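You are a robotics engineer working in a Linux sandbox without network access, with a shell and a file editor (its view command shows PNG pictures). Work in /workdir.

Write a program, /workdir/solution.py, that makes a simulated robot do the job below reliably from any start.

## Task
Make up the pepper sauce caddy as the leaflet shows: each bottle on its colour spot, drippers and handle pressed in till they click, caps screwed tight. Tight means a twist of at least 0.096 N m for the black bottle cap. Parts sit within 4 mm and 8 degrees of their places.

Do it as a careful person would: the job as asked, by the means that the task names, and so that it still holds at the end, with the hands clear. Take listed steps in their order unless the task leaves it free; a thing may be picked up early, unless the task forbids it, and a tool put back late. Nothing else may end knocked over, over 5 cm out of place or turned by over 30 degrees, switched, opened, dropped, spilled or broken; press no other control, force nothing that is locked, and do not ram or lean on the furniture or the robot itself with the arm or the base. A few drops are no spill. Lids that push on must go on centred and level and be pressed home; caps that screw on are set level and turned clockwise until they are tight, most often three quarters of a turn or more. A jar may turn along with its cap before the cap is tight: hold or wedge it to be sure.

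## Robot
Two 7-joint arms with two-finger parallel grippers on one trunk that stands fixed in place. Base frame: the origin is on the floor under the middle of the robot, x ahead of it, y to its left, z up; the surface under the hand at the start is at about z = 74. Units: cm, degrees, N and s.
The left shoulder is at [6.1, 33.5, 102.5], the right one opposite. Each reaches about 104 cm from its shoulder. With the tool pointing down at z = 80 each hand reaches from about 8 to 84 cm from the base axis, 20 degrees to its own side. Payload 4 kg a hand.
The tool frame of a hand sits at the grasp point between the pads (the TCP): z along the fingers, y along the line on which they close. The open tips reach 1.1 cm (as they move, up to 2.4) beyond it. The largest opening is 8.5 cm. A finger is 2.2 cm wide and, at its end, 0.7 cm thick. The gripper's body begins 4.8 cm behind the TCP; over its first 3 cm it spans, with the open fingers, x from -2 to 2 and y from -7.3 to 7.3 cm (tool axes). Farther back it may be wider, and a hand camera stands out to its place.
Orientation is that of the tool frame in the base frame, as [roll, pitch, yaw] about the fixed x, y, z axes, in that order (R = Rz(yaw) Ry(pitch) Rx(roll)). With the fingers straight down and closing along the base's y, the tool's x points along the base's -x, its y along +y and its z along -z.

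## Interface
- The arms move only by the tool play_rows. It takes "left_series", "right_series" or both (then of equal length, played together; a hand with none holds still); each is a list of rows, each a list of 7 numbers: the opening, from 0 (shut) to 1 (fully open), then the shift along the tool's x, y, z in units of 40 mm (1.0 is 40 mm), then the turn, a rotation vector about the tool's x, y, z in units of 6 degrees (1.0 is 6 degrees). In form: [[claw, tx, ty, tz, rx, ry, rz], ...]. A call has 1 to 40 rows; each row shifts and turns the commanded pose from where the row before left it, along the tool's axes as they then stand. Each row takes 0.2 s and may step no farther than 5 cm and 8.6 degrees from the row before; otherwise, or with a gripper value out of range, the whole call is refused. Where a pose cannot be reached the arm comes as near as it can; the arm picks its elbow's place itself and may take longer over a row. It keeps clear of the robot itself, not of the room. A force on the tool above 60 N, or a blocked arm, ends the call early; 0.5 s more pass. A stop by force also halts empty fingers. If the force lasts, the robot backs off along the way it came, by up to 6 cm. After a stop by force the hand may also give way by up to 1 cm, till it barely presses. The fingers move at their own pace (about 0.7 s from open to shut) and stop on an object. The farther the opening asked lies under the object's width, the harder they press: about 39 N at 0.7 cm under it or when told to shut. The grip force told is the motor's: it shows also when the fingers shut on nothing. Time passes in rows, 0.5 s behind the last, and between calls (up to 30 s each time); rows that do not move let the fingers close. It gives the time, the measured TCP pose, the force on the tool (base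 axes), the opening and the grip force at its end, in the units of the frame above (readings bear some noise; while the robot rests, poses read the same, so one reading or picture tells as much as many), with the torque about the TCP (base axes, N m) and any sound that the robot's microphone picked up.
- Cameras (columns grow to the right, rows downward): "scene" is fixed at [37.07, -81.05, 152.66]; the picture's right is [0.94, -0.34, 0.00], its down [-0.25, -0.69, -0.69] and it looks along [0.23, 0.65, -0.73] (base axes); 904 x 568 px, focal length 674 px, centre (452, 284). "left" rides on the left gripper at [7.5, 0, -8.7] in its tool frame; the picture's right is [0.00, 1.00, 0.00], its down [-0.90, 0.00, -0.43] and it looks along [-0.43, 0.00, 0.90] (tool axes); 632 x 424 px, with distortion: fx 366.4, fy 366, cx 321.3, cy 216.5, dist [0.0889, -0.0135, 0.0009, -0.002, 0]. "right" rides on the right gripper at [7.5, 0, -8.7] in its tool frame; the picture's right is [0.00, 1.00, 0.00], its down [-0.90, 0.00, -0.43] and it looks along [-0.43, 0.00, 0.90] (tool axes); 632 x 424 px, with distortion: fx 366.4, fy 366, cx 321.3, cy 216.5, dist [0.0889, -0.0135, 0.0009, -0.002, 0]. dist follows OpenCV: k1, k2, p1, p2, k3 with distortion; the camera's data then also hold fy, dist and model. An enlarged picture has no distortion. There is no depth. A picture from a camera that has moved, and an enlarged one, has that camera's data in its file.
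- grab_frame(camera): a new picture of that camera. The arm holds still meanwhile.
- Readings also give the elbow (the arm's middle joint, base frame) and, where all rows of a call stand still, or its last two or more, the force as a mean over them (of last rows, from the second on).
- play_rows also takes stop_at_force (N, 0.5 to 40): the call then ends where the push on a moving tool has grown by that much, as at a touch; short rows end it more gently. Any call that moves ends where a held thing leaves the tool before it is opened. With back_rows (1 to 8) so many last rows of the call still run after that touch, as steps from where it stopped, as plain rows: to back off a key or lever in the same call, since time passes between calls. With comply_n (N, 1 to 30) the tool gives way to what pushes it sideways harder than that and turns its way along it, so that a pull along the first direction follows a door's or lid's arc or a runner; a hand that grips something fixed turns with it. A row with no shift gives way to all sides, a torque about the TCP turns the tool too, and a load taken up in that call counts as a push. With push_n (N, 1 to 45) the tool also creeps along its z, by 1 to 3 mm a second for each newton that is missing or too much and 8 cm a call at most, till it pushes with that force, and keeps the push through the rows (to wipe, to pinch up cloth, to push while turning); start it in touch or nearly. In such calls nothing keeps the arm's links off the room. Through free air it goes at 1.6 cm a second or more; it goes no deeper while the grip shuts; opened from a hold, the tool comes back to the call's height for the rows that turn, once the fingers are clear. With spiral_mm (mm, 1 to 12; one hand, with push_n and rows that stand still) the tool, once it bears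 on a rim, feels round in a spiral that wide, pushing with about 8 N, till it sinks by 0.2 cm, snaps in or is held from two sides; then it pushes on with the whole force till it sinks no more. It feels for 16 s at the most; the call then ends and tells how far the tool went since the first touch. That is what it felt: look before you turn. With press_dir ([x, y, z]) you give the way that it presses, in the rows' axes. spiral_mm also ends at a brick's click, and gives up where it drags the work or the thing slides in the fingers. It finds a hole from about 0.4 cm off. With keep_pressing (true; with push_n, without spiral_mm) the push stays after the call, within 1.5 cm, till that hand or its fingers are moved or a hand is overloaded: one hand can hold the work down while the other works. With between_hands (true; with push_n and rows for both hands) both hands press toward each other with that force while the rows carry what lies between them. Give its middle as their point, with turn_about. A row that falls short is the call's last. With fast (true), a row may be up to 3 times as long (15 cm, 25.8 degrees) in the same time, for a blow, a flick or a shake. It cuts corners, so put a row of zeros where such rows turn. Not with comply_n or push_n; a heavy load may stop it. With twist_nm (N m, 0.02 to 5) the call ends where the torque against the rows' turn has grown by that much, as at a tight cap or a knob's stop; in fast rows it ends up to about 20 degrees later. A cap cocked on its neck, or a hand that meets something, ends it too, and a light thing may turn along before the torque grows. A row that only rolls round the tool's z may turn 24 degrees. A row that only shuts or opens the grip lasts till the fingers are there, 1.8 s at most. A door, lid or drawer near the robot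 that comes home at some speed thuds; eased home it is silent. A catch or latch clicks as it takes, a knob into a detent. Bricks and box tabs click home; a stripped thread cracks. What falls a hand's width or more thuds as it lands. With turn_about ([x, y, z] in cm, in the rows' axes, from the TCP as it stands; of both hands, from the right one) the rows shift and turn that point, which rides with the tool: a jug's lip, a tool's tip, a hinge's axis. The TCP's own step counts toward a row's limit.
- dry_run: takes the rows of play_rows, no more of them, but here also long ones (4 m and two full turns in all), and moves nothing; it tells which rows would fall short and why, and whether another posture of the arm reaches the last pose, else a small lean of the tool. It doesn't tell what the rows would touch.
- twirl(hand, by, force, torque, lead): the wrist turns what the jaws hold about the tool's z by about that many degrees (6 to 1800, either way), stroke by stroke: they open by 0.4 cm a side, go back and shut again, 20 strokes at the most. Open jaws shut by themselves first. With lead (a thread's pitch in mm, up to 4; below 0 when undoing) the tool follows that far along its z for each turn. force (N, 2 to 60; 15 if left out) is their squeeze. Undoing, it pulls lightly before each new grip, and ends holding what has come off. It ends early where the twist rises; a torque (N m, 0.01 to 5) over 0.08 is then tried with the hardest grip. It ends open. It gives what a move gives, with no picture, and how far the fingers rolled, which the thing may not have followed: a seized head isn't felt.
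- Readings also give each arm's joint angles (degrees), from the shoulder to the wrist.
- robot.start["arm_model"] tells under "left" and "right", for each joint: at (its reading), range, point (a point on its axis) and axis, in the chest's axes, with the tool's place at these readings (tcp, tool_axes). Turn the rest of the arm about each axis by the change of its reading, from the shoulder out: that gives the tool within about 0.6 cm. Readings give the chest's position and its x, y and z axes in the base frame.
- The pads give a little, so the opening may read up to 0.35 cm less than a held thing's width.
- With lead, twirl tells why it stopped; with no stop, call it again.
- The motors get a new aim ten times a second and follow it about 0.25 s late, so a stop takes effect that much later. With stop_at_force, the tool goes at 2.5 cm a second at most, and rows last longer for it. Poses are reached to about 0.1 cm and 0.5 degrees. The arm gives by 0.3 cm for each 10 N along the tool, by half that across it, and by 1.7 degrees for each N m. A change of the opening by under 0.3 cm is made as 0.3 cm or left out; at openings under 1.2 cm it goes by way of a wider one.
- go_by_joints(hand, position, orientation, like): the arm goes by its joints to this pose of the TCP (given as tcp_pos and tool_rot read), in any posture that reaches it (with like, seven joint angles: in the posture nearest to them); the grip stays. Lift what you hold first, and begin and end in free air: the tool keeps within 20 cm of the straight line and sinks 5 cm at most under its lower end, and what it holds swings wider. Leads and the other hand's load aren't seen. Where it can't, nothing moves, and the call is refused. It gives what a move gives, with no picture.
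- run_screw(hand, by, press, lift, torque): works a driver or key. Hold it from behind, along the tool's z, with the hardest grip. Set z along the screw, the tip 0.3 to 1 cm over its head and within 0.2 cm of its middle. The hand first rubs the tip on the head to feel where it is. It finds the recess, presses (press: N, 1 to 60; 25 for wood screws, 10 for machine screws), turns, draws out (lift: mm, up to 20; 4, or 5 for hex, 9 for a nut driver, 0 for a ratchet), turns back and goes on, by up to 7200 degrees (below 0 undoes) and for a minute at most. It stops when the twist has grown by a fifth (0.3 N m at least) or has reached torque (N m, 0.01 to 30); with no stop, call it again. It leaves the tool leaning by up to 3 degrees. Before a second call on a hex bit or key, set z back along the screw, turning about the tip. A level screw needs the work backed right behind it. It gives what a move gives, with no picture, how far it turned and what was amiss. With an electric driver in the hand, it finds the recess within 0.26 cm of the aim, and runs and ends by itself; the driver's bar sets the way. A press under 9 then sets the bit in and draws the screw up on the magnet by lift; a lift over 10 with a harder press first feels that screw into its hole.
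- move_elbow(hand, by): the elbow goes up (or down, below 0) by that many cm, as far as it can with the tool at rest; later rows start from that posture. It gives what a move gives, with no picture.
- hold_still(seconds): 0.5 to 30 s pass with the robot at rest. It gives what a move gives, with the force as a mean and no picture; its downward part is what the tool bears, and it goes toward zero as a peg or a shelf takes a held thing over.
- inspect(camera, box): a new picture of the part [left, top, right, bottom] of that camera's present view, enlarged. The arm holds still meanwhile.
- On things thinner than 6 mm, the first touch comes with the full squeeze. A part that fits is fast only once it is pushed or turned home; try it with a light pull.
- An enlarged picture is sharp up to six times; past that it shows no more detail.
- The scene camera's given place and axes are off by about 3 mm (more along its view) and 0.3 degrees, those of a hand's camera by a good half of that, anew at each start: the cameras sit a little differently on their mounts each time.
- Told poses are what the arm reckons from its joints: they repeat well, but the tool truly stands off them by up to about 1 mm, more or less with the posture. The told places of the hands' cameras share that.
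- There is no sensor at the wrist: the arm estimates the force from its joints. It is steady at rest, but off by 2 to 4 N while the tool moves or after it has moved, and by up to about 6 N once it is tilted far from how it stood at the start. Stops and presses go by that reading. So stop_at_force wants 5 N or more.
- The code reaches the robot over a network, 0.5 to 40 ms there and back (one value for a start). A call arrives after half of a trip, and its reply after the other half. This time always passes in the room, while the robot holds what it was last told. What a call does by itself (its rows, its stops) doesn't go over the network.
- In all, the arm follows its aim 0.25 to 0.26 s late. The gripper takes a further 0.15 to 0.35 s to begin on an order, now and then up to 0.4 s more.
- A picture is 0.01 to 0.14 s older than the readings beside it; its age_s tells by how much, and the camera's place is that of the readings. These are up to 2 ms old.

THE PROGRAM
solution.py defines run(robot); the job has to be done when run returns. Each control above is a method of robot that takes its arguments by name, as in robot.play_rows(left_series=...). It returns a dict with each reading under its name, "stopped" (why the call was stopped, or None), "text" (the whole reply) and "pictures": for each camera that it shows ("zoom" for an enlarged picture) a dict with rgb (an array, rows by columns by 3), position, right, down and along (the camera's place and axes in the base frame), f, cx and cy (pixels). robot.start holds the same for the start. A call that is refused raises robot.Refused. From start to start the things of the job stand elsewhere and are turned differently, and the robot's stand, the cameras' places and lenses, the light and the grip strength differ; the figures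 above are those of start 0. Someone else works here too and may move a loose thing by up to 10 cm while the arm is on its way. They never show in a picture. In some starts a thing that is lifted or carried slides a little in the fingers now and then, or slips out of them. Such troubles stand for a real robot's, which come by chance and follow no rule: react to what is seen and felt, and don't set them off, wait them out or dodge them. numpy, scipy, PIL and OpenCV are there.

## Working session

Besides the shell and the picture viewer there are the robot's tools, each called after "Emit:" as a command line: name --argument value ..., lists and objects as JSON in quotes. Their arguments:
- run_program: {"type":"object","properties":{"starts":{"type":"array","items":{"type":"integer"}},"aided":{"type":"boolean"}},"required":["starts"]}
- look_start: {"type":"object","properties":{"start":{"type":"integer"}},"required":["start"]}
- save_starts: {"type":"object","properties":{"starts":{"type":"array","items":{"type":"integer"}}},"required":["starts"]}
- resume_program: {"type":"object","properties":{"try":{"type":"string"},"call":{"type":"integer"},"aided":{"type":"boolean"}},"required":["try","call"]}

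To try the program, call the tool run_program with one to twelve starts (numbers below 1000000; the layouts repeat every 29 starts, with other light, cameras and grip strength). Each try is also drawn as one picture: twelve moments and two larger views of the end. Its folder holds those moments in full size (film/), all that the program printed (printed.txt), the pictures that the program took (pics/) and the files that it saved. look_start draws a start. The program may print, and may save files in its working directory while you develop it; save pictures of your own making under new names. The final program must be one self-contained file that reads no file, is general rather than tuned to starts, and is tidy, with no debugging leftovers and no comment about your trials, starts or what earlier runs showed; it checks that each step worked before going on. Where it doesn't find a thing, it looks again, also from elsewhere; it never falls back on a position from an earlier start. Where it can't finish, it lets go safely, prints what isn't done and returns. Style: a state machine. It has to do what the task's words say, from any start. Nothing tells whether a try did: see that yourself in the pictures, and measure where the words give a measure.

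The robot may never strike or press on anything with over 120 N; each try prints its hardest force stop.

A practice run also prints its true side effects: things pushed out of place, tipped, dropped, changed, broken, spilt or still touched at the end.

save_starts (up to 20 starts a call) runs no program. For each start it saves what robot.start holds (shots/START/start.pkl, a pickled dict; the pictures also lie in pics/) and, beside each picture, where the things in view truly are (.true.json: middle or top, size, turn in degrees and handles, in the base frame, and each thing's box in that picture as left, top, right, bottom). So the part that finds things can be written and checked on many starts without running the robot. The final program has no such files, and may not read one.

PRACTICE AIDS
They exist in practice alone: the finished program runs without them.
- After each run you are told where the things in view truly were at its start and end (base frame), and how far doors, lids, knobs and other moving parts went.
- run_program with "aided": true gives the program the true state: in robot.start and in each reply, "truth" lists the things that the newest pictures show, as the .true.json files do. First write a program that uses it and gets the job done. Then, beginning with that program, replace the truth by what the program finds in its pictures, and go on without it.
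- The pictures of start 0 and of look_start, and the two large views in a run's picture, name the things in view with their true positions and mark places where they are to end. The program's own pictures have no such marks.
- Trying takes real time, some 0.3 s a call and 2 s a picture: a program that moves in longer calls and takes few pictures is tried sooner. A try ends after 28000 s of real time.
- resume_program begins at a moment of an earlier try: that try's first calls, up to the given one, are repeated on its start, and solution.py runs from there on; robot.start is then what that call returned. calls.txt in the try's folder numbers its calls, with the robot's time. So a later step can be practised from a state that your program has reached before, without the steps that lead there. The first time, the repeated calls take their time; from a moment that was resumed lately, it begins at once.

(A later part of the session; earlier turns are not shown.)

```bash
cd /workdir; cat src/c_shapes.py src/d_arm.py
```

```text
# ----------------------------------------------------------------------------
# The kit's parts (each with its origin in the middle of its foot) and the hand
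# ----------------------------------------------------------------------------

FLOOR, RIM = 0.8, 5.2                       # heights in the caddy
CELL = 2.7                                  # a colour spot lies this far from both dividers
SOCKET, SOCKET_TOP = 7.4, 3.4
PLATE_HEIGHT = 4.4
RACK_FLOOR, RACK_PITCH = 0.4, 4.5
COLLAR, MOUTH = 9.5, 11.2                   # heights on a bottle
PLUG, FLANGE_TOP, NOZZLE_TOP = 0.8, 1.6, 2.0
CAP_HEIGHT, CAP_WIDTH = 3.2, 3.0
BAR = 15.0                                  # height of the handle's bar over its feet
LEAFLET_SLOPE = np.array([0.577, 0, 1])


def caddy_shape():
    shape = Shape(0.4)
    inner, groove = 4.955, 0.465
    for signs in mirrored(1, 1):
        m = np.array([*signs, 1])
        shape.line(*m * [(6.0, 0, RIM), (6.0, groove, RIM), (inner, groove, RIM), (inner, inner, RIM),
                         (groove, inner, RIM), (groove, 5.45, RIM), (0, 5.45, RIM)])
        shape.line(*m * [(0, 5.95, RIM), (6.4, 5.95, RIM), (6.4, 0, RIM)])
        shape.line(*m * [(6.4, 5.95, FLOOR), (8.6, 5.95, FLOOR), (8.6, 1.6, FLOOR)])
        shape.line(*m * [(6.4, 1.6, SOCKET_TOP), (8.6, 1.6, SOCKET_TOP), (8.6, 0, SOCKET_TOP)])
        shape.line(*m * [(inner, groove, RIM), (inner, groove, FLOOR), (inner, inner, FLOOR),
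                         (groove, inner, FLOOR), (groove, inner, RIM)])
        for on_floor, on_wall in ((1.617, 1.27), (1.17, 0.87)):
            shape.ring(m * (CELL, CELL, FLOOR + 0.02), on_floor)
            shape.ring(m * (CELL, 5.98, 3.05), on_wall, X, Z)
        shape.box(m * (inner, groove, 0), m * (6.4, 5.95, RIM))
        shape.box(m * (groove, inner, 0), m * (6.4, 5.95, RIM))
    for side in (-1, 1):
        shape.box((side * 6.0, -5.95, 0), (side * 6.4, 5.95, RIM))
        shape.box((-6.4, side * 5.45, 0), (6.4, side * 5.95, RIM))
        shape.box((side * 6.4, -1.6, 0), (side * 8.6, 1.6, SOCKET_TOP))
        shape.ring((side * SOCKET, 0, SOCKET_TOP), 0.567)
    shape.box((-8.6, -5.95, 0), (8.6, 5.95, FLOOR))
    return shape


def divider_shape(half, slot_on_top):
    shape = Shape(0.2)
    thick, top, slot = 0.405, PLATE_HEIGHT, 0.465
    for signs in mirrored(1, 1):
        m = np.array([*signs, 1])
        inner = 0.6 if slot_on_top else 0.0
        shape.line(*m * [(inner, thick, top), (half, thick, top), (half, thick, 0), (0.6, thick, 0)])
    for side in (-1, 1):
        across = [(half, top), (half, 0)] + [(0.6, top)] * slot_on_top
        for x, z in across:
            shape.line((side * x, -thick, z), (side * x, thick, z))
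            shape.line((side * x, -0.7 * thick, z), (side * x, 0.7 * thick, z))
        shape.box((side * slot, -thick, 0), (side * half, thick, top))
        mouth, y = top if slot_on_top else 0.0, side * thick
        shape.line((-slot, y, mouth), (-slot, y, top / 2), (slot, y, top / 2), (slot, y, mouth))
    low = 0 if slot_on_top else top / 2
    shape.box((-half, -thick, low), (half, thick, low + top / 2))
    return shape


def rack_shape():
    shape = Shape(0.5)
    shape.block((-9.5, -6, 0), (9.5, 6, RACK_FLOOR))
    shape.block((-9.5, 3, 0), (9.5, 6, 2.4))
    for side in (-1, 1):
        shape.ring((side * SOCKET, RACK_PITCH, 2.4), 0.6)
        for middle in (-RACK_PITCH, 0):
            shape.block((-7, middle + side * 0.5, 0), (7, middle + side * 1.1, 1.6))
    return shape


def strip_shape():
    shape = Shape(0.5)
    shape.block((-9, -2, 0), (9, 2, 1.2))
    return shape


def leaflet_shape():
    """A sheet that leans back from its lower edge."""
    shape = Shape(1.0)
    top = LEAFLET_SLOPE * 25.7
    shape.line(top - 21 * Y, -21 * Y, 21 * Y, top + 21 * Y)
    for height in np.arange(0, top[2], 1.5):
        shape.box(LEAFLET_SLOPE * height - 21 * Y, (top[0] + 8, 21, height + 1.5))
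    return shape


def handle_shape():
    shape = Shape(0.35)
    for side in (-1, 1):
        x = side * SOCKET
        shape.rod((x, 0, 0.2), (x, 0, BAR - 0.9), 0.49)
        shape.ring((side * 8.1, 0, BAR), 0.9, Y, Z)
        shape.ring((x, 0, 0.15), 0.48, count=60)
        shape.box((x - 0.33, -0.33, 0), (x + 0.33, 0.33, BAR))
        shape.box((x - 0.45, -0.15, 0), (x + 0.45, 0.15, BAR))
        shape.box((x - 0.15, -0.45, 0), (x + 0.15, 0.45, BAR))
    shape.rod((-8.1, 0, BAR), (8.1, 0, BAR), 0.9)
    shape.box((-8.1, -0.63, BAR - 0.63), (8.1, 0.63, BAR + 0.63))
    return shape


def bottle_shape():
    shape = Shape(0.2)
    for quarter in range(4):
        side = turn(z=90 * quarter)
        shape.line(*apply(side, [(2.115, -1.52, 2.95), (2.115, 1.52, 2.95), (2.115, 1.52, 5.85),
                                 (2.115, -1.52, 5.85), (2.115, -1.52, 2.95)]))
        shape.rod(*apply(side, [(1.62, 1.62, 0.8), (1.62, 1.62, 7.0)]), 0.46)
    for radius in (0.7, 1.1):
        shape.ring((0, 0, MOUTH), radius)
        shape.rod((0, 0, COLLAR + 0.1), (0, 0, MOUTH), radius)
    shape.ring((0, 0, COLLAR), 1.346)
    shape.box((-2.1, -1.6, 0), (2.1, 1.6, 7.3))
    shape.box((-1.6, -2.1, 0), (1.6, 2.1, 7.3))
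    shape.drum(1.7, 0, 8.3)
    shape.glass = [(1.35, 8.3, COLLAR), (1.1, COLLAR, MOUTH)]
    return shape


def dripper_shape():
    shape = Shape(0.12)
    for height, radius in ((PLUG, 1.058), (FLANGE_TOP, 1.058), (FLANGE_TOP, 0.5), (NOZZLE_TOP, 0.305),
                           (NOZZLE_TOP, 0.127), (0.12, 0.645)):
        shape.ring((0, 0, height), radius)
    shape.rod((0, 0, PLUG), (0, 0, FLANGE_TOP), 1.058)
    shape.drum(1.058, PLUG, FLANGE_TOP)
    shape.drum(0.645, 0.12, PLUG)
    shape.drum(0.3, 0, NOZZLE_TOP)
    return shape


def cap_shape():
    shape = Shape(0.15)
    for height, radius in ((0, 1.484), (CAP_HEIGHT - 0.16, 1.452), (CAP_HEIGHT, 1.365)):
        shape.ring((0, 0, height), radius)
    shape.rod((0, 0, 0), (0, 0, 2.8), 1.483)
    shape.drum(1.45, 0, CAP_HEIGHT - 0.17)
    return shape


def finger_tip(width):
    """How far the fingertips reach beyond the TCP at this opening."""
    return np.sqrt(5.75 ** 2 - (width / 2 - 0.55) ** 2) - 3.3


def fingers_shape(width):
    """The fingers as the hand's camera sees them, in the tool's frame."""
    shape = Shape(0.15)
    pad, tip = width / 2 + 0.02, finger_tip(width)
    for side in (-1, 1):
        m = np.array([1, side, 1])
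        for back in (0.155, 0.67):
            shape.line(*m * [(1.1, pad + back, tip - 3.74), (1.1, pad + back, tip - 0.3)])
        shape.line(*m * [(1.1, pad + 0.155, tip - 3.74), (1.1, pad + 0.67, tip - 3.74)])
        shape.line(*m * [(0.87, pad + 0.1, tip), (0.87, pad + 0.65, tip)])
        shape.line(*m * [(-1.08, pad, tip - 0.6), (-1.08, pad, tip - 3.2)])
        shape.line(*m * [(0.7, pad, tip), (-0.7, pad, tip)])
    return shape


def fingers_cover(width):
    """What the fingers hide from the hand's camera."""
    shape = Shape(1.0)
    pad, tip = width / 2, finger_tip(width)
    for side in (-1, 1):
        m = np.array([1, side, 1])
        shape.box(m * (-1.1, pad, tip - 3.8), m * (1.1, pad + 0.7, tip))
        shape.box(m * (-0.8, pad + 0.6, tip - 4.0), m * (0.8, pad + 1.5, tip - 0.8))
        shape.box(m * (-2.0, pad + 0.15, -8.0), m * (2.0, 7.5, tip - 3.6))
    return shape


@functools.lru_cache(None)
def hand_balls(width):
    """The hand as balls (x, y, z, radius) in the tool's frame."""
    pad, tip = width / 2, finger_tip(width)
    swing = np.arctan2(4.4, 3.7) - np.arccos((pad - 0.55) / 5.75)
    knuckle = np.array([3.06 + 3.17 * np.cos(swing + 0.12), -8.35 - 3.17 * np.sin(swing + 0.12)])
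    links = [((pad + 0.38, tip - 0.38), (pad + 0.38, tip - 3.4), 0.72, 0.4),
             ((pad + 0.9, tip - 1.5), (pad + 2.2, tip - 4.8), 0.4, 0.6),
             ((pad + 2.57, tip - 5.1), knuckle, 0.7, 0.65),
             ((pad + 0.77, tip - 4.45), (1.32, -7.75), 1.35, 0.6),
             (knuckle, (3.06, -8.35), 0.9, 0.7)]
    balls = [(side_x * x, side_y * y, z, radius) for a, b, x, radius in links
             for y, z in np.linspace(a, b, 4) for side_x, side_y in mirrored(1, 1)]
    balls += [(0, y, -8.4, 2.2) for y in (-2, 0, 2)] + [(0, 0, z, 3.9) for z in range(-12, -33, -4)]
    balls += [(8.2, 0, -10.2, 3.0), (5, 0, -11.5, 1.5), (-4.5, 0, -11.5, 2.9)]
    balls += [(6, y, -17, 2.2) for y in (-3, 0, 3)]
    return np.array(balls)


# ----------------------------------------------------------------------------
# One arm with its gripper and camera
# ----------------------------------------------------------------------------

TABLE = 74.0
FULL_OPENING = 8.5
GIVE = 0.055            # cm by which the arm is sent deeper than it stands, for each N of a push
DOWN = turn(y=180)


class Trouble(Exception):
    """A step did not work."""


class Blocked(Trouble):
    """A way is barred; nothing has moved."""


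def upright(yaw, pitch=0.0, roll=0.0):
    """The turn of a tool that points down; pitch swings the fingers toward the camera's side."""
    return turn(z=yaw) @ turn(x=roll, y=pitch) @ DOWN


def split(pose):
    """A tool's turn as its lean (a level rotation vector) and its yaw."""
    axis = np.cross(Z, -pose[:3, 2])
    tilt = unit(axis) * np.degrees(np.arctan2(norm(axis), -pose[2, 2]))
    return tilt, heading(turn(*-tilt) @ pose @ DOWN)


def line(start, end, step=4.0, spin=None):
    """The poses after start on the straight way to end, in steps of at most step cm."""
    (tilt_a, yaw_a), (tilt_b, yaw_b) = split(start), split(end)
    yaw = wrap(yaw_b - yaw_a)
    if spin is not None:
        yaw = spin + wrap(yaw - spin)
    way, tilt = end[:3, 3] - start[:3, 3], tilt_b - tilt_a
    angle = np.hypot(yaw, norm(tilt)) * (1 + max(norm(tilt_a), norm(tilt_b)) / 300)
    count = int(np.ceil(max(norm(way) / step, angle / min(7.8, 4 * step), 1)))
    return [shift(*start[:3, 3] + share * way) @ turn(*tilt_a + share * tilt) @ upright(yaw_a + share * yaw)
            for share in np.arange(1, count + 1) / count]


def through(poses, step):
    return [pose for a, b in zip(poses, poses[1:]) for pose in line(a, b, step)]


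class Arm:
    def __init__(self, robot, side):
        self.robot, self.side = robot, side
        model = robot.start["arm_model"][side]
        chest = frame(robot.start["chest position"], np.array(robot.start["chest axes"]).T)
        joints = apply(chest, model["point"] + [model["tcp"]])
        self.shoulder = joints[1]
        self.upper, self.fore, self.hand = norm(np.diff(joints[[1, 3, 5, 7]], axis=0))
        self.reach = self.upper + self.fore - 1.3
        self.roll_sense = np.sign(np.dot(model["axis"][6], model["tool_axes"][2]))
        self.outward = np.sign(self.shoulder[1])
        self.clicks = 0
        self.read(robot.start)
        self.aim, self.opening = self.pose, min(self.width, FULL_OPENING)
        self.lens = View(robot.start["pictures"][side])
        self.camera, self.mount = inverse(self.pose) @ self.lens.told, np.eye(4)
        self.held, self.held_width = None, 0.0

    def read(self, reply):
        self.pose = frame(reply[self.side + "_tcp_pos"],
                          Rotation.from_euler("xyz", reply[self.side + "_tool_rot"], degrees=True).as_matrix())
        self.width = reply[self.side + "_gripper_width"]
        self.twist = reply[self.side + "_ft_torque"][2]
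        self.joints = reply[self.side + "_joint angles"]
        self.stopped = reply["stopped"]
        self.clicks += reply["text"].count("snap")

    def call(self, control, **arguments):
        try:
            reply = getattr(self.robot, control)(**arguments)
        except self.robot.Refused as refusal:
            raise Trouble(f"{control} was refused: {refusal}") from refusal
        if self.side + "_tcp_pos" in reply:
            self.read(reply)
        return reply

    # Reach

    def wrist(self, pose):
        return pose[..., :3, 3] - self.hand * pose[..., :3, 2]

    def posture(self, pose):
        """With the elbow up: the stretch (cm), the upper arm's rise, the forearm's heading, the wrist's bend,
        its twist (zero with the camera away from the elbow) and the forearm's roll (zero with the hand bent down)."""
        way = self.wrist(pose) - self.shoulder
        stretch, ahead, side = norm(way), unit(way), unit(np.cross(Z, way))
        along = np.minimum(self.upper, (self.upper ** 2 - self.fore ** 2 + stretch ** 2) / (2 * stretch))[..., None]
        upper = along * ahead + np.sqrt(self.upper ** 2 - along ** 2) * np.cross(ahead, side)
        fore, (x, y, z) = unit(way - upper), np.moveaxis(pose[..., :3, :3], -1, 0)
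        return stretch, *np.degrees([np.arctan2(upper[..., 2], dot(upper, np.cross(side, Z))),
                                     np.arctan2(way[..., 1], way[..., 0]), np.arccos(dot(fore, z)),
                                     np.arctan2(dot(fore, y), dot(fore, x)),
                                     np.arctan2(dot(z, side), dot(z, np.cross(side, fore)))])

    def strain(self, pose):
        """How awkward a pose is, or each of several: zero if easy, infinite if out of reach."""
        stretch, rise, _, bend, twist, roll = self.posture(pose)
        across = -np.minimum(self.outward * pose[..., 1, 3], self.outward * self.wrist(pose)[..., 1])
        beyond = np.array([(stretch - self.reach + 4) / 3, (37 - stretch) / 3, (rise - 72) / 10, (bend - 98) / 10,
                           (abs(twist) - 100) / 35, (abs(roll) - 70) / 25, (across - 24) / 7])
        cost = (np.maximum(beyond, 0) ** 2).sum(0) + (np.maximum(40 - bend, 0) / 12) ** 2
        return np.where(beyond.max(0) < 1.3, cost, np.inf)[()]

    def within_reach(self, pose):
        """The pose, drawn toward the shoulder as far as the arm needs."""
        for _ in range(40):
            stretch, _, _, bend, _, _ = self.posture(pose)
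            if stretch < self.reach + 0.2 and bend < 111:
                break
            pose = shift(*0.5 * unit((self.shoulder - self.wrist(pose))[:2])) @ pose
        return pose

    def spin_to(self, pose):
        """About how far the tool has to yaw to get there without passing the wrist's stop."""
        bearing = self.posture(self.pose)[2]
        _, _, new_bearing, _, new_twist, _ = self.posture(pose)
        return new_twist + self.roll_sense * self.joints[6] + wrap(new_bearing - bearing)

    # Moves

    def miss(self):
        """How far the tool stands from where it was sent (cm, degrees)."""
        off = inverse(self.aim) @ self.pose
        return float(norm(off[:3, 3])), float(norm(rotation_vector(off)))

    def rows(self, path):
        steps = [inverse(a) @ b for a, b in zip([self.aim] + path, path)]
        return [[float(v) for v in (self.opening / FULL_OPENING, *s[:3, 3] / 4, *rotation_vector(s) / 6)]
                for s in steps]

    def can_follow(self, path):
        """Whether the robot finds nearly all of a path in reach and clear of its other arm."""
        rows = self.rows(path[::-(len(path) // 40 + 1)][::-1])
        short = re.search(r"fall short: row ([\d, ]+)", self.call("dry_run", **{self.side + "_series": rows})["text"])
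        return not short or short[1].count(",") < 2

    def follow(self, path, **options):
        """Plays the poses as rows. Tells whether the call ran to its end."""
        rows = self.rows(path)
        self.aim = path[-1]
        for first in range(0, len(rows), 40):
            self.call("play_rows", **{self.side + "_series": rows[first:first + 40]}, **options)
            if self.stopped or "push_n" in options:
                self.aim = self.pose
            if self.has_lost_load():
                raise Trouble(f"the {self.held.kind.name} slipped out of the fingers")
            if self.stopped:
                return False
        return True

    def go(self, path, **options):
        """Follows a path through free air to its end."""
        for _ in range(3):
            if not self.follow(path, **options):
                raise Trouble(f"the {self.side} arm was stopped: {self.stopped}")
            distance, angle = self.miss()
            if distance < 0.25 and angle < 1.2:
                return
            self.aim, path = self.pose, line(self.pose, path[-1], 1.0)
            if distance > 3 or angle > 10:
                break
        if distance > 0.6 or angle > 3:
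            raise Trouble(f"the {self.side} arm fell short by {distance:.1f} cm and {angle:.0f} degrees")

    def move(self, pose, step=3.0, **options):
        self.go(line(self.aim, pose, step), **options)

    def withdraw(self, pose):
        """Goes toward a pose as far as the arm can."""
        self.follow(line(self.aim, self.within_reach(pose), 1.2))
        self.aim = self.pose

    def unwind(self, pose):
        """Goes to a pose by the joints, into the posture with the upper arm ahead and the elbow up."""
        angles = Rotation.from_matrix(pose[:3, :3]).as_euler("xyz", degrees=True)
        self.call("go_by_joints", hand=self.side, position=pose[:3, 3].tolist(), orientation=angles.tolist(),
                  like=[0, 25, 0, 80, 0, 80, float(-self.roll_sense * self.posture(pose)[4])])
        self.aim = self.pose

    def settle(self, pose, points, tolerance=0.035):
        """Corrects the aim until points that ride with the tool are level with their places at this pose."""
        self.move(pose, 1.0)
        for _ in range(5):
            now = apply(self.pose, points)
            if norm((apply(pose, points) - now)[:, :2]).max() < tolerance:
                return
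            centre = shift(*now.mean(0))
            error = numbers_of(inverse(centre) @ pose @ inverse(self.pose) @ centre)
            self.follow([centre @ nudge(0.8 * error) @ inverse(centre) @ self.aim])

    def set_opening(self, width):
        self.opening = float(np.clip(width, 0, FULL_OPENING))
        self.follow([self.aim])

    def bear_down(self, force, path):
        """Presses straight down along a path and keeps the push."""
        self.follow(path, push_n=float(force), press_dir=(-Z @ self.pose[:3, :3]).tolist(), keep_pressing=True)

    def ease_off(self, force):
        self.follow(line(self.aim, shift(z=GIVE * force) @ self.aim, 1.0))
        self.aim = self.pose

    def push_down(self, force):
        self.bear_down(force, [self.aim] * 7)
        self.ease_off(force)

    def has_lost_load(self):
        return self.held is not None and self.width < self.held_width - 0.45

    # Pictures

    def covered(self, view):
        """Marks what this hand and its load hide in a view."""
        view.blockers.append((fingers_cover(self.width), self.pose, 0.15))
        if self.held:
            view.blockers.append((self.held.kind.shape, self.held.pose, 0.1))
        return view

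    def look(self, points=None):
        """A picture from the hand; given points, it is enlarged round them."""
        if points is None:
            picture = self.call("grab_frame", camera=self.side)["pictures"][self.side]
        else:
            self.lens.pose, size = self.pose @ self.camera @ self.mount, self.lens.size
            pixels = np.clip(self.lens.project(points), 0, size)
            half = np.clip(((np.ptp(pixels, axis=0) + 16) / size).max(), 1 / 6, 1) * size / 2
            middle = np.clip((pixels.min(0) + pixels.max(0)) / 2, half, size - half)
            box = [int(v) for v in (*middle - half, *middle + half)]
            picture = self.call("inspect", camera=self.side, box=box)["pictures"]["zoom"]
        return self.covered(View(picture, self.mount))

    def calibrate(self):
        """Finds how the camera truly sits on its mount from the fingers in its first picture."""
        view = View(self.robot.start["pictures"][self.side])
        fits = [fit_edges([view], fingers_shape(self.width), lambda n: view.told @ inverse(self.camera @ nudge(n)),
                          [0.17, 0.17, 0.25, 0.17, 0.17, 0.17], 0.02, [*guess, 0, 0, 0])
                for guess in [0 * Z, *mirrored(0.2, 0.2, 0.35)]]
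        numbers, support, _ = max(fits, key=lambda fit: fit[1])
        if support > 0.5:
            self.mount = nudge(numbers)
        return self.covered(View(self.robot.start["pictures"][self.side], self.mount))
```

```bash
cd /workdir; cat src/e_kinds.py src/f_find.py src/f_lost.py
```

```text
# ----------------------------------------------------------------------------
# Kinds of things: how each is told in a picture and where it may be gripped
# ----------------------------------------------------------------------------

class Grip:
    """Where the fingertips stand in a part's frame, and the width that they close on."""

    def __init__(self, tips, width):
        self.tips, self.width = tips, width
        self.pose = tips @ shift(z=-finger_tip(width))


class Kind:
    """marks: groups of (look, points at one height); period: the turn after which it looks the same;
    grips: for the standing part; rests: the ways it can lie, from the least fallen on."""

    def __init__(self, name, shape, marks=(), period=180, grips=(), rests=()):
        self.name, self.shape, self.marks, self.period = name, shape, marks, period
        self.grips, self.rests = grips, rests
        self.turns = np.array([turn(z=yaw) for yaw in range(0, 360, period or 15)])
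        self.outline = np.vstack(shape.clouds())
        self.foot = self.outline[self.outline[:, 2] < 0.15]
        self.height = self.outline[:, 2].max()
        self.radius = norm(self.outline[:, :2]).max()
        self.middle = self.height / 2 * Z
        self.flip = shift(z=self.height) @ turn(x=180)
        self.skin = np.vstack(shape.clouds(3))
        inner = np.random.default_rng(0).uniform(self.outline.min(0), self.outline.max(0), (600, 3))
        self.body = inner[shape.hides(inner, inner + 1e-3, -0.15)][:16]


class Rest:
    """A way for a fallen part to lie, so turned that a hand that leans toward -x can turn it further up.

    The fingers close along y on width, with their tips at one of the points; levers are the grips that turn it."""

    def __init__(self, pose, width, points, levers=((0, -45), (180, 45))):
        def grip(point, yaw, pitch):
            tips = shift(*point) @ shift(z=0.9 * np.sin(np.radians(abs(pitch)))) @ upright(yaw, pitch)
            return Grip(inverse(pose) @ tips, width)

        self.pose, self.levers = pose, [grip(point, *lever) for point in points for lever in levers if point[0] <= 0]
        self.grips = [grip(point, yaw, pitch) for point in points for yaw in (0, 180) for pitch in range(-60, 61, 15)]


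def toppled(height, middle):
    """The pose of a part that lies with its top toward -x and its axis at that height."""
    return shift(z=height) @ turn(y=-90) @ shift(z=-middle)


def border(half_x, half_y, height):
    xs, ys = np.linspace(-half_x, half_x, 9), np.linspace(-half_y, half_y, 7)
    return np.vstack([lattice(xs, ys[[0, -1]], [height]), lattice(xs[[0, -1]], ys, [height])])


def round_grips(width, height, rise, pitches):
    """Grips from all sides; leaning fingers stay higher by rise times the lean's tangent."""
    return [Grip(shift(z=height + rise * np.tan(np.radians(abs(pitch)))) @ upright(yaw, pitch), width)
            for yaw in range(0, 360, 15) for pitch in pitches]


def bottle_kind(colour):
    marks = [("solid", border(1.6, 1.6, 1.5)), ("solid", border(1.6, 1.6, 6.0)), ("clear", border(2.9, 2.9, 6.0)),
             (colour, circle(0.8, 7.0))]
    return Kind(colour + " bottle", bottle_shape(), marks, 90,
                round_grips(2.2, COLLAR + 0.2, 0.8, (0, -12, 12, -24, 24, -33, 33)),
                [Rest(toppled(2.1, 5.0), 4.2, [(0, 0, 0.7), (2.6, 0, 0.7)]),
                 Rest(toppled(2.7, 5.0) @ turn(z=45), 5.45, [(0, 0, 1.3), (2.6, 0, 1.3)])])


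def divider_kind(name, half, slot_on_top, places):
    grips = [Grip(shift(x, 0, 2.7) @ upright(yaw, pitch), 0.8)
             for x in places for yaw in (0, 180) for pitch in (0, -10, 10, -20, 20)]
    middle, end = PLATE_HEIGHT / 2, half - 2.6
    on_end = Rest(toppled(half, middle), 0.8, [(-0.3, 0, half + end - 0.5)], [(0, -45)])
    upside_down = Rest(shift(z=PLATE_HEIGHT) @ turn(x=180), 0.8, [(-end, 0, 1.8)])
    flat = Rest(shift(z=0.4) @ turn(x=-90) @ shift(z=-middle), PLATE_HEIGHT, [(-end, 0, 0.2), (end, 0, 0.2)])
    return Kind(name, divider_shape(half, slot_on_top), (), 180, grips, [on_end, upside_down, flat])


COLOURS = ("brown", "green", "yellow", "red")
BOTTLES = {colour: bottle_kind(colour) for colour in COLOURS}
LEAFLET = Kind("leaflet", leaflet_shape(),
               [("white", lattice([0.577 * z], np.linspace(-20, 20, 21), [z])) for z in (1.0, 5.0)]
               + [("clear", lattice([-1.0], np.linspace(-20, 20, 21), [0])),
                  ("clear", lattice([1.7], [-23.5, -22.3, 22.3, 23.5], [3.0]))], 360)
STRIP = Kind("wooden strip", strip_shape(), [("pine", border(8.3, 1.4, 1.2)), ("clear", border(9.9, 2.9, 1.2))])
RACK = Kind("rack", rack_shape(),
            [("solid", border(8.8, 5.3, 0.4)), ("clear", border(10.4, 6.9, 0.4)),
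             ("pine", border(8.5, 1, 2.4) + RACK_PITCH * Y)], 360)
CADDY = Kind("caddy", caddy_shape(),
             [("cedar", border(5.7, 5.45, RIM)), ("solid", border(8.0, 5.3, 0.4)), ("clear", border(9.5, 6.9, 0.4))],
             180, [Grip(shift(0, y, RIM - 2.6) @ upright(yaw, pitch), 1.0)
                   for y in (-5.45, 5.45) for yaw in (0, 180) for pitch in (0, -15, 15)])
LONG = divider_kind("long divider", 5.9, True, [0])
SHORT = divider_kind("short divider", 5.34, False, [-2, 2])
DIVIDERS = (LONG, SHORT)
HANDLE = Kind("handle", handle_shape(), (), 180,
              [Grip(shift(z=BAR) @ upright(yaw, pitch, roll) @ shift(z=1.3), 1.8)
               for yaw in (0, 180) for pitch in (0, -12, 12) for roll in (-20, 20, -28, 28)],
              [Rest(turn(y=1.6) @ toppled(0.7, BAR / 2) @ turn(z=90), 1.0, lattice([-3, 4], [-SOCKET, SOCKET], [0.2]),
                    [(0, -45), (0, -30), (180, 60), (180, 45), (180, 30)])])
IN_RACK = {kind: shift(0, y, RACK_FLOOR) for kind, y in ((LONG, -RACK_PITCH), (SHORT, 0), (HANDLE, RACK_PITCH))}
LEANS_IN_RACK = [shift(z=1) @ turn(x=angle) @ shift(z=-1) for angle in (-7, 7, -3.5, 3.5)]
DRIPPER = Kind("dripper", dripper_shape(), [("white", circle(0.6, 1.4)), ("clear", circle(1.8, 1.2))], 0,
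               round_grips(2.1, PLUG + 0.2, 0.4, (0, -10, 10, -20, 20)),
               [Rest(toppled(1.0, 1.2), 2.1, [(0, 0, 0.2)])])
CAP = Kind("cap", cap_shape(), [("black", circle(0.9, 2.9)), ("solid", circle(0.9, 0.4)), ("clear", circle(2.2, 2.0))],
           0, round_grips(CAP_WIDTH, 1.4, 0, (0, -10, 10, -20, 20)),
           [Rest(toppled(CAP_WIDTH / 2, 1.9), CAP_WIDTH, [(0, 0, 0.4)])])


class Thing:
    """A thing on the table, in a hand, or on another thing that it then moves with."""

    def __init__(self, kind, pose, carrier=None):
        self.kind, self.carrier, self.local = kind, carrier, pose

    @property
    def pose(self):
        return self.carrier.pose @ self.local if self.carrier else self.local

    @property
    def middle(self):
        return apply(self.pose, self.kind.middle)

    def stands(self):
        return self.pose[2, 2] > 0.95

    def sits_in(self, seat, along, up):
        """Whether it is in a seat, or no farther than given along the seat's x and above it."""
        off = inverse(seat) @ self.pose
        is_square = not self.kind.period or abs(wrap(heading(off), self.kind.period)) < 8
        return is_square and off[2, 2] > 0.99 and (np.abs(off[:3, 3]) < (along, 0.5, up)).all()

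    def grips(self):
        """A fallen part may be taken in any way that leaves the fingers' line about level."""
        if self.stands():
            return self.kind.grips
        grips = [Grip(turned @ grip.tips, grip.width)
                 for turned in self.kind.turns for rest in self.kind.rests for grip in rest.grips]
        ups, slope = [self.pose[2] @ grip.pose for grip in grips], 0.6 if self.kind.period else 0.14
        return [grip for grip, up in zip(grips, ups) if up[2] < -0.45 and abs(up[1]) < slope]

    def rests_on(self, other):
        """Whether this is the other thing or is carried by it."""
        return self is other or isinstance(self.carrier, Thing) and self.carrier.rests_on(other)

    def put(self, pose, carrier):
        self.carrier, self.local = carrier, inverse(carrier.pose) @ pose if carrier else pose


# ----------------------------------------------------------------------------
# Finding things in wide pictures of the table
# ----------------------------------------------------------------------------

# Colours as measured against the table's: log red / green, log blue / green, and the spread of each.
TINTS = {"grey": (0.39, 0.02, 0.12, 0.1), "cedar": (0.79, -0.32, 0.12, 0.14), "pine": (0.63, -0.36, 0.1, 0.14),
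         "red": (1.45, -0.08, 0.36, 0.2), "brown": (0.68, -0.1, 0.2, 0.14), "yellow": (0.58, -1.4, 0.16, 0.55),
         "green": (-0.03, -0.75, 0.18, 0.32)}


def tones_of(view):
    """For each pixel, measured against the table: log red / green, log blue / green and log brightness."""
    top = lattice(np.arange(30, 85, 1.5), np.arange(-55, 55, 1.5), [TABLE])
    table = np.median(view.sample(np.vstack([view.project(top[view.sees(top)]), view.centre])[None])[0], 0)
    ratio = np.log((cv2.GaussianBlur(view.rgb, (0, 0), 0.8) + 4) / (table + 4))
    return ratio[..., 0] - ratio[..., 1], ratio[..., 2] - ratio[..., 1], ratio.mean(2)


def likeness(tones, look):
    """How well each pixel matches a look."""
    red, blue, light = tones
    if look == "solid":
        return np.clip(np.maximum((np.hypot(red, blue) - 0.1) / 0.15, (-0.7 - light) / 0.3), 0, 1)
    if look == "dark wood":
        return likeness(tones, "solid") * np.clip(np.maximum((-0.4 - light) / 0.5, (blue + 0.28) / 0.12), 0, 1)
    if look == "white":
        return likeness(tones, "grey") * np.clip((light + 0.05) / 0.25, 0, 1)
    if look == "black":
        return np.maximum(likeness(tones, "grey") * np.clip(-light / 0.3, 0, 1), np.clip((-0.9 - light) / 0.3, 0, 1))
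    a, b, da, db = TINTS[look]
    return np.exp(-(((red - a) / da) ** 2 + ((blue - b) / db) ** 2) ** 2 / 6)


class Survey:
    """Searches several views for a kind's marks; what has been found is left out of later searches."""

    STEP = 0.4
    XS, YS = np.arange(24, 108, STEP), np.arange(-64, 64, STEP)

    def __init__(self, views):
        self.views = [view.seen_from(np.eye(4)) for view in views]
        self.tones = [tones_of(view) for view in views]
        self.unexplained = [np.ones(view.rgb.shape[:2], np.uint8) for view in views]
        for view, mask in zip(views, self.unexplained):
            for shape, pose, _ in view.blockers:
                self.blank(view, mask, shape, pose)

    @staticmethod
    def blank(view, mask, shape, pose):
        for cloud in shape.clouds(5):
            hull = cv2.convexHull(np.rint(view.project(apply(pose, cloud))).astype(np.int32))
            cv2.fillConvexPoly(mask, hull, 0)
            cv2.polylines(mask, [hull], True, 0, 5)

    def explain(self, thing):
        for view, mask in zip(self.views, self.unexplained):
            self.blank(view, mask, thing.kind.shape, thing.pose)
            view.blockers.append((thing.kind.shape, thing.pose, 0.1))

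    def evidence(self, look, height):
        """A map of how well the views agree on that look at that height over the table."""
        points = np.stack(np.broadcast_arrays(self.XS[:, None], self.YS, TABLE + height), -1)
        name, maps = "solid" if look == "clear" else look, []
        for view, tones, mask in zip(self.views, self.tones, self.unexplained):
            pixels = view.project(points).astype(np.float32)
            maps.append([cv2.remap(image, pixels, None, cv2.INTER_LINEAR) for image in (likeness(tones, name), mask)])
        values, seen = np.moveaxis(maps, 1, 0)
        if name != "solid":
            return (values * seen).sum(0) / (seen.sum(0) + 0.3)
        hull = np.where(seen.any(0), np.where(seen, values, 1).min(0), 0.3)
        return 1 - hull if look == "clear" else hull

    def places(self, kind, count):
        """The best few places for a kind by its marks, as (score, pose)."""
        maps = [self.evidence(look, points[0, 2]).astype(np.float32) for look, points in kind.marks]
        yaws = np.arange(0, kind.period or 1, 4.0 if kind.radius > 5 else 10.0)
        best, best_yaw = np.zeros((2, len(self.XS), len(self.YS)))
        for yaw in yaws:
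            score = 1.0
            for evidence, (look, points) in zip(maps, kind.marks):
                cells = np.rint(apply(turn(z=yaw), points)[:, :2] / self.STEP).astype(int)
                half = np.abs(cells).max()
                kernel = np.zeros((2 * half + 1,) * 2, np.float32)
                np.add.at(kernel, tuple((cells + half).T), 1 / len(cells))
                share = cv2.filter2D(evidence, -1, kernel, borderType=cv2.BORDER_REPLICATE)
                score = score * (share ** 2 if look == "clear" else share)
            best, best_yaw = np.maximum(best, score), np.where(score > best, yaw, best_yaw)
        smooth, found = cv2.GaussianBlur(best, (0, 0), 0.8), []
        for _ in range(count):
            i, j = np.unravel_index(smooth.argmax(), smooth.shape)
            found.append((float(best[i, j]), shift(self.XS[i], self.YS[j], TABLE) @ turn(z=best_yaw[i, j])))
            cv2.circle(smooth, (int(j), int(i)), int(min(kind.radius + 0.8, 4) / self.STEP), 0, -1)
        return found

    def refine(self, kind, pose):
        """Fits a kind's edges near a pose on the table; gives the support and the pose."""
        def pose_of(n):
            return pose @ shift(n[0], n[1]) @ turn(z=n[2])
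        spread = [0.3, 0.3, min(8.0, 25 / kind.radius) if kind.period else 1e-3]
        numbers, support, _ = fit_edges(self.views, kind.shape, pose_of, spread, 0.06)
        return support, pose_of(numbers)

    def find(self, kind):
        """The pose of the likeliest thing of this kind that is not yet explained, if there is one."""
        places = self.places(kind, 3)
        turns = (0, -25, 25) if kind.period == 90 else (0, 180) if kind is RACK else (0,)
        fits = [(score, *self.refine(kind, pose @ turn(z=by))) for score, pose in places for by in turns
                if score >= max(0.2, 0.6 * places[0][0])]
        _, support, pose = max(fits, key=lambda fit: fit[0] * fit[1], default=(0, 0, None))
        return pose if support > 0.3 else None

    def spots(self, caddy):
        """Where each colour's spot lies in the caddy."""
        cells = [np.array([x, y, FLOOR]) for x, y in mirrored(CELL, CELL)]
        match = np.zeros((len(cells), len(COLOURS)))
        for (i, cell), (j, colour) in itertools.product(enumerate(cells), enumerate(COLOURS)):
            points = apply(caddy.pose, cell + circle(0.5, 0.15))
            values = [view.sample(view.project(points)[None], likeness(tones, colour))[0][view.sees(points)]
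                      for view, tones in zip(self.views, self.tones)]
            match[i, j] = np.concatenate(values + [[0]]).mean()
        order = max(itertools.permutations(range(len(cells))), key=lambda o: match[o, range(len(o))].sum())
        if np.sort(match[order, range(len(order))])[1] < 0.3:
            raise Trouble("the colour spots are not plain to see")
        return {colour: cells[i] for colour, i in zip(COLOURS, order)}


def told_by_slot(views, kind, pose):
    """The pose; flipped if it is a divider's and its face shows the slot on the other side."""
    def plainness(pose):
        total = 0.0
        for view in views:
            eye = apply(inverse(pose), view.eye)
            heights = np.linspace(0.4, 1.8, 6) + PLATE_HEIGHT / 2 * (kind is LONG)
            points = apply(pose, lattice([-1.1, 0, 1.1], [0.4 * np.sign(eye[1])], heights)).reshape(3, -1, 3)
            left, slot, right = view.sample(view.project(points), np.log(view.rgb + 10))
            contrast = np.minimum(norm(slot - left), norm(slot - right)) * view.sees(points[1])
            total += unit(eye)[1] ** 2 * contrast.mean()
        return total

    return pose @ kind.flip if kind in DIVIDERS and plainness(pose @ kind.flip) > plainness(pose) + 0.02 else pose


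def any_attitude(view, part):
    """The support and the pose of a small round part that is about where it should be, but may lie in any way."""
    def fit(tilt, yaw):
        def pose_of(n):
            return shift(*part.middle) @ nudge(n) @ turn(z=yaw) @ turn(y=tilt) @ shift(*-part.kind.middle)
        numbers, support, _ = fit_edges([view], part.kind.shape, pose_of, [0.15, 0.15, 0.06, 7, 7, 7])
        return support - 0.2, pose_of(numbers)

    return max((fit(tilt, yaw) for tilt in range(0, 181, 30) for yaw in range(0, 360, 30 if tilt % 180 else 360)),
               key=lambda pair: pair[0])


class Lookout(Survey):
    """Searches for a part that has fallen and may lie in any way, on the table or on the known things."""

    LEVELS = np.arange(0.2, 6.5, 0.4)
    TILTS = ((0, 0), (25, 0), (-25, 0), (0, 22), (0, -22))

    def __init__(self, views, known, look):
        super().__init__(views)
        self.known, self.open = known, [mask.copy() for mask in self.unexplained]
        for thing in known:
            self.explain(thing)
            if thing.kind.height > self.LEVELS[-1]:
                for view, mask in zip(views, self.open):
                    self.blank(view, mask, thing.kind.shape, thing.pose)
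        self.known_edges = []
        self.fields = [self.field_of(view, likeness(tones, look), mask)
                       for view, tones, mask in zip(self.views, self.tones, self.unexplained)]

    @staticmethod
    def agreement(edges, directions):
        """How well edges, given as vectors at twice their normal's angle, run along directions in a picture."""
        du, dv = unit(directions).T
        return edges[..., 0] * (dv * dv - du * du) - edges[..., 1] * 2 * du * dv

    @staticmethod
    def nearness(points, near, within=35):
        return 1 / (1 + (norm(points[..., :2] - near[:2]) / within) ** 2)

    def field_of(self, view, alike, unexplained):
        """For each pixel: the nearby edges that no known thing accounts for, how far it has the part's look,
        and how far that is unexplained. Also notes how plainly the edges of the known things show."""
        smooth = cv2.GaussianBlur(view.rgb, (0, 0), 0.8)
        per_cm = view.focal[0] / max(20, view.eye[2] - TABLE)
        patch = np.ones((int(4 * per_cm) * 2 + 1,) * 2, np.uint8)
        beyond_the_table = cv2.morphologyEx(unexplained * (alike > 0.3), cv2.MORPH_OPEN, patch)
        alike = alike * (1 - cv2.dilate(beyond_the_table, patch[::2, ::2]))
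        layers = np.dstack([smooth, 60 * cv2.GaussianBlur(alike, (0, 0), 1.2)])
        dy, dx = np.array(np.gradient(layers, axis=(0, 1))) * 120 / (60 + smooth.mean(2, keepdims=True))
        doubled = np.stack([(dx * dx - dy * dy).sum(2), 2 * (dx * dy).sum(2)], -1)
        edges = (doubled / (norm(doubled)[..., None] + 8.0 ** 2)).astype(np.float32)
        dashes = []
        for thing in self.known:
            shape, eye = thing.kind.shape, apply(inverse(thing.pose), view.eye)
            points, tangents = shape.edges(eye)
            ends = points[:, None] + tangents[:, None] * [[-0.6], [0.6]] * shape.spacing
            dashes.append(apply(thing.pose, ends[~shape.hides(points, eye)]))
        dashes = np.vstack(dashes)
        ends = view.project(dashes)
        across = unit(ends[:, 1] - ends[:, 0])[:, ::-1] * [1, -1]
        beside = view.sample(ends.mean(1) + np.arange(-2, 3)[:, None, None] * across, edges)
        seen = view.inside(ends).all(1)
        self.known_edges.append((dashes.mean(1)[seen], self.agreement(beside, ends[:, 1] - ends[:, 0]).max(0)[seen]))
        cv2.polylines(edges, np.rint(ends).astype(np.int32), False, 0, 3)
        nearby = 0.245 * per_cm * cv2.GaussianBlur(edges, (0, 0), 0.35 * per_cm)
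        return np.dstack([nearby, alike, alike * unexplained]).astype(np.float32)

    def cover(self, kind, pose):
        """How well the known edges that a part in this pose would hide, away from its own, are hidden indeed."""
        back, showing = inverse(pose), []
        for view, (points, plainness) in zip(self.views, self.known_edges):
            eye = apply(back, view.eye)
            own, behind = kind.shape.edges(eye)[0], kind.shape.hides(apply(back, points), eye, -0.1)
            own = view.project(apply(pose, own[~kind.shape.hides(own, eye)]))
            showing.extend(plainness[behind][norm(view.project(points[behind])[:, None] - own).min(1) > 3.5])
        return (1 - np.maximum(np.array(showing) - 0.1, 0).sum() / (len(showing) + 12)) ** 2

    def likely_spots(self, near, count):
        """Places that have the part's look in all views, the unexplained and the near ones first."""
        spots, merits = lattice(self.XS[::2], self.YS[::2], [TABLE]), []
        for height in (0.8, 2.5):
            pixels = [view.project(spots + height * Z).reshape(len(self.XS[::2]), -1, 2) for view in self.views]
            seen = np.array([view.sample(at, mask) * view.inside(at)
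                             for view, at, mask in zip(self.views, pixels, self.open)], bool)
            looks = np.array([view.sample(at, field[..., 2:])
                              for view, at, field in zip(self.views, pixels, self.fields)])
            merits.append(looks[..., 0].min(0, where=seen, initial=1) * (seen.sum(0) > 1)
                          * (0.3 + looks[..., 1].max(0, where=seen, initial=0)))
        return spots[np.argsort(-np.max(merits, 0).ravel() * self.nearness(spots, near, 12))[:count]]

    def ground(self):
        """A map of how high the known things are, as far as a part could lie on them."""
        heights = np.zeros((len(self.XS), len(self.YS)))
        for thing in self.known:
            i, j = np.nonzero(np.hypot(self.XS[:, None] - thing.pose[0, 3], self.YS - thing.pose[1, 3])
                              < thing.kind.radius)
            points = np.stack(np.broadcast_arrays(self.XS[i, None], self.YS[j, None], TABLE + self.LEVELS), -1)
            inside = thing.kind.shape.distance(apply(inverse(thing.pose), points)) < 0
            heights[i, j] = np.maximum(heights[i, j], (inside * (self.LEVELS + 0.2)).max(1))
        return heights

    def match(self, kind, pose, shifts):
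        """How well the pictures bear out a part's edges and its look in a pose, for each of some shifts of it."""
        sums, counts, count = np.zeros((3, len(shifts))), np.zeros((2, len(shifts))), 40
        for view, field, is_open in zip(self.views, self.fields, self.open):
            eye = apply(inverse(pose), view.eye - shifts[0])
            points, tangents = kind.shape.edges(eye)
            shown = np.flatnonzero(~kind.shape.hides(points, eye))
            if not len(shown):
                continue
            shown = shown[np.linspace(0, len(shown) - 1, count).astype(int)]
            pixels = view.project(shifts[:, None] + apply(pose, np.vstack([points[shown], kind.body])))
            ahead = view.project(shifts[0] + apply(pose, points[shown] + 0.1 * tangents[shown]))
            seen = view.sample(pixels, is_open) * view.inside(pixels)
            values = view.sample(pixels, field) * seen[..., None]
            along = np.clip(self.agreement(values[:, :count], ahead - pixels[0, :count]), -0.3, 1)
            sums += [along.sum(1), *values[:, count:, 2:].sum(1).T]
            counts += [seen[:, :count].sum(1), seen[:, count:].sum(1)]
        edges, look, fresh = sums / (counts[[0, 1, 1]] + [[count], [2], [2]])
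        return np.array([edges, look ** 2 * (1 + fresh) / 2])

    def guesses(self, kind, near, count):
        """The likeliest few poses, from dropping the part in many attitudes onto many spots."""
        spots, ground, found = self.likely_spots(near, 450), self.ground(), []
        for rest, tilt in itertools.product([np.eye(4)] + [rest.pose for rest in kind.rests], self.TILTS):
            for yaw in np.arange(0, 360, min(30, 70 / norm(kind.outline - kind.middle).max())):
                pose = frame(rotation=(turn(z=yaw) @ turn(*tilt) @ rest)[:3, :3]) @ shift(*-kind.body[0])
                under = apply(pose, kind.skin)
                cells = np.rint((spots[:, None, :2] + under[:, :2] - (self.XS[0], self.YS[0])) / self.STEP)
                i, j = np.moveaxis(np.clip(cells, 0, np.array(ground.shape) - 1).astype(int), -1, 0)
                shifts = spots + np.outer((ground[i, j] - under[:, 2]).max(1), Z)
                scores = self.match(kind, pose, shifts).prod(0) * self.nearness(spots, near)
                for _ in range(2):
                    best = scores.argmax()
                    found.append((scores[best], shift(*shifts[best]) @ pose))
                    scores[norm(shifts - shifts[best]) < 4] = 0
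        found = sorted(found, key=lambda pair: -pair[0])[:10 * count]
        return [pose for _, pose in sorted(found, key=lambda pair: -pair[0] * self.cover(kind, pair[1]))[:count]]

    def rate(self, kind, pose, near, spread, is_likely=False):
        """Fits a part's edges near a pose, with the doubt in level axes; gives a score and the pose.

        In a slot or seat most of its edges fall on known ones, so there the support alone may speak for it."""
        middle = shift(*apply(pose, kind.middle))

        def pose_of(n):
            return middle @ nudge(n) @ inverse(middle) @ pose
        numbers, support, _ = fit_edges(self.views, kind.shape, pose_of, spread, 0.06)
        found = pose_of(numbers)
        edges, look = self.match(kind, found, np.zeros((1, 3)))[:, 0]
        score = look * max(support * edges, is_likely * 2 * (support - 0.42))
        return score * self.cover(kind, found) * self.nearness(middle[:3, 3], near), found

    def locate(self, part, likely):
        """The pose of a part, if it is in sight: one of the likely ones, upright on the table, or fallen."""
        kind, near = part.kind, part.middle
        fits = [self.rate(kind, pose, near, [0.3, 0.3, 0.15, 1.5, 1.5, 2], True) for pose in likely]
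        standing = self.find(kind) if kind.marks else None
        if standing is not None:
            fits.append(self.rate(kind, standing, near, [0.1, 0.1, 0.001, 0.001, 0.001, 2]))
        fallen = [self.rate(kind, pose, near, [0.35, 0.35, 0.25, 6, 6, 5]) for pose in self.guesses(kind, near, 16)]
        fallen += [self.rate(kind, best_of(fallen) @ change, near, [0.2, 0.2, 0.15, 4, 4, 3])
                   for change in (np.eye(4), kind.flip, turn(z=15), turn(z=-15))]
        score, pose = max(fallen, key=lambda fit: fit[0])
        if kind in DIVIDERS and pose[:3, 2] @ part.pose[:3, 2] < 0:
            pose = pose @ kind.flip
        pose = shift(z=max(0, TABLE - apply(pose, kind.outline)[:, 2].min())) @ told_by_slot(self.views, kind, pose)
        has_stood = kind.marks and part.stands() and part.pose[2, 3] < TABLE + 0.5
        score, pose = max(fits + [(score * (0.6 if has_stood else 0.8), pose)], key=lambda fit: fit[0])
        return pose if score > 0.03 else None
```

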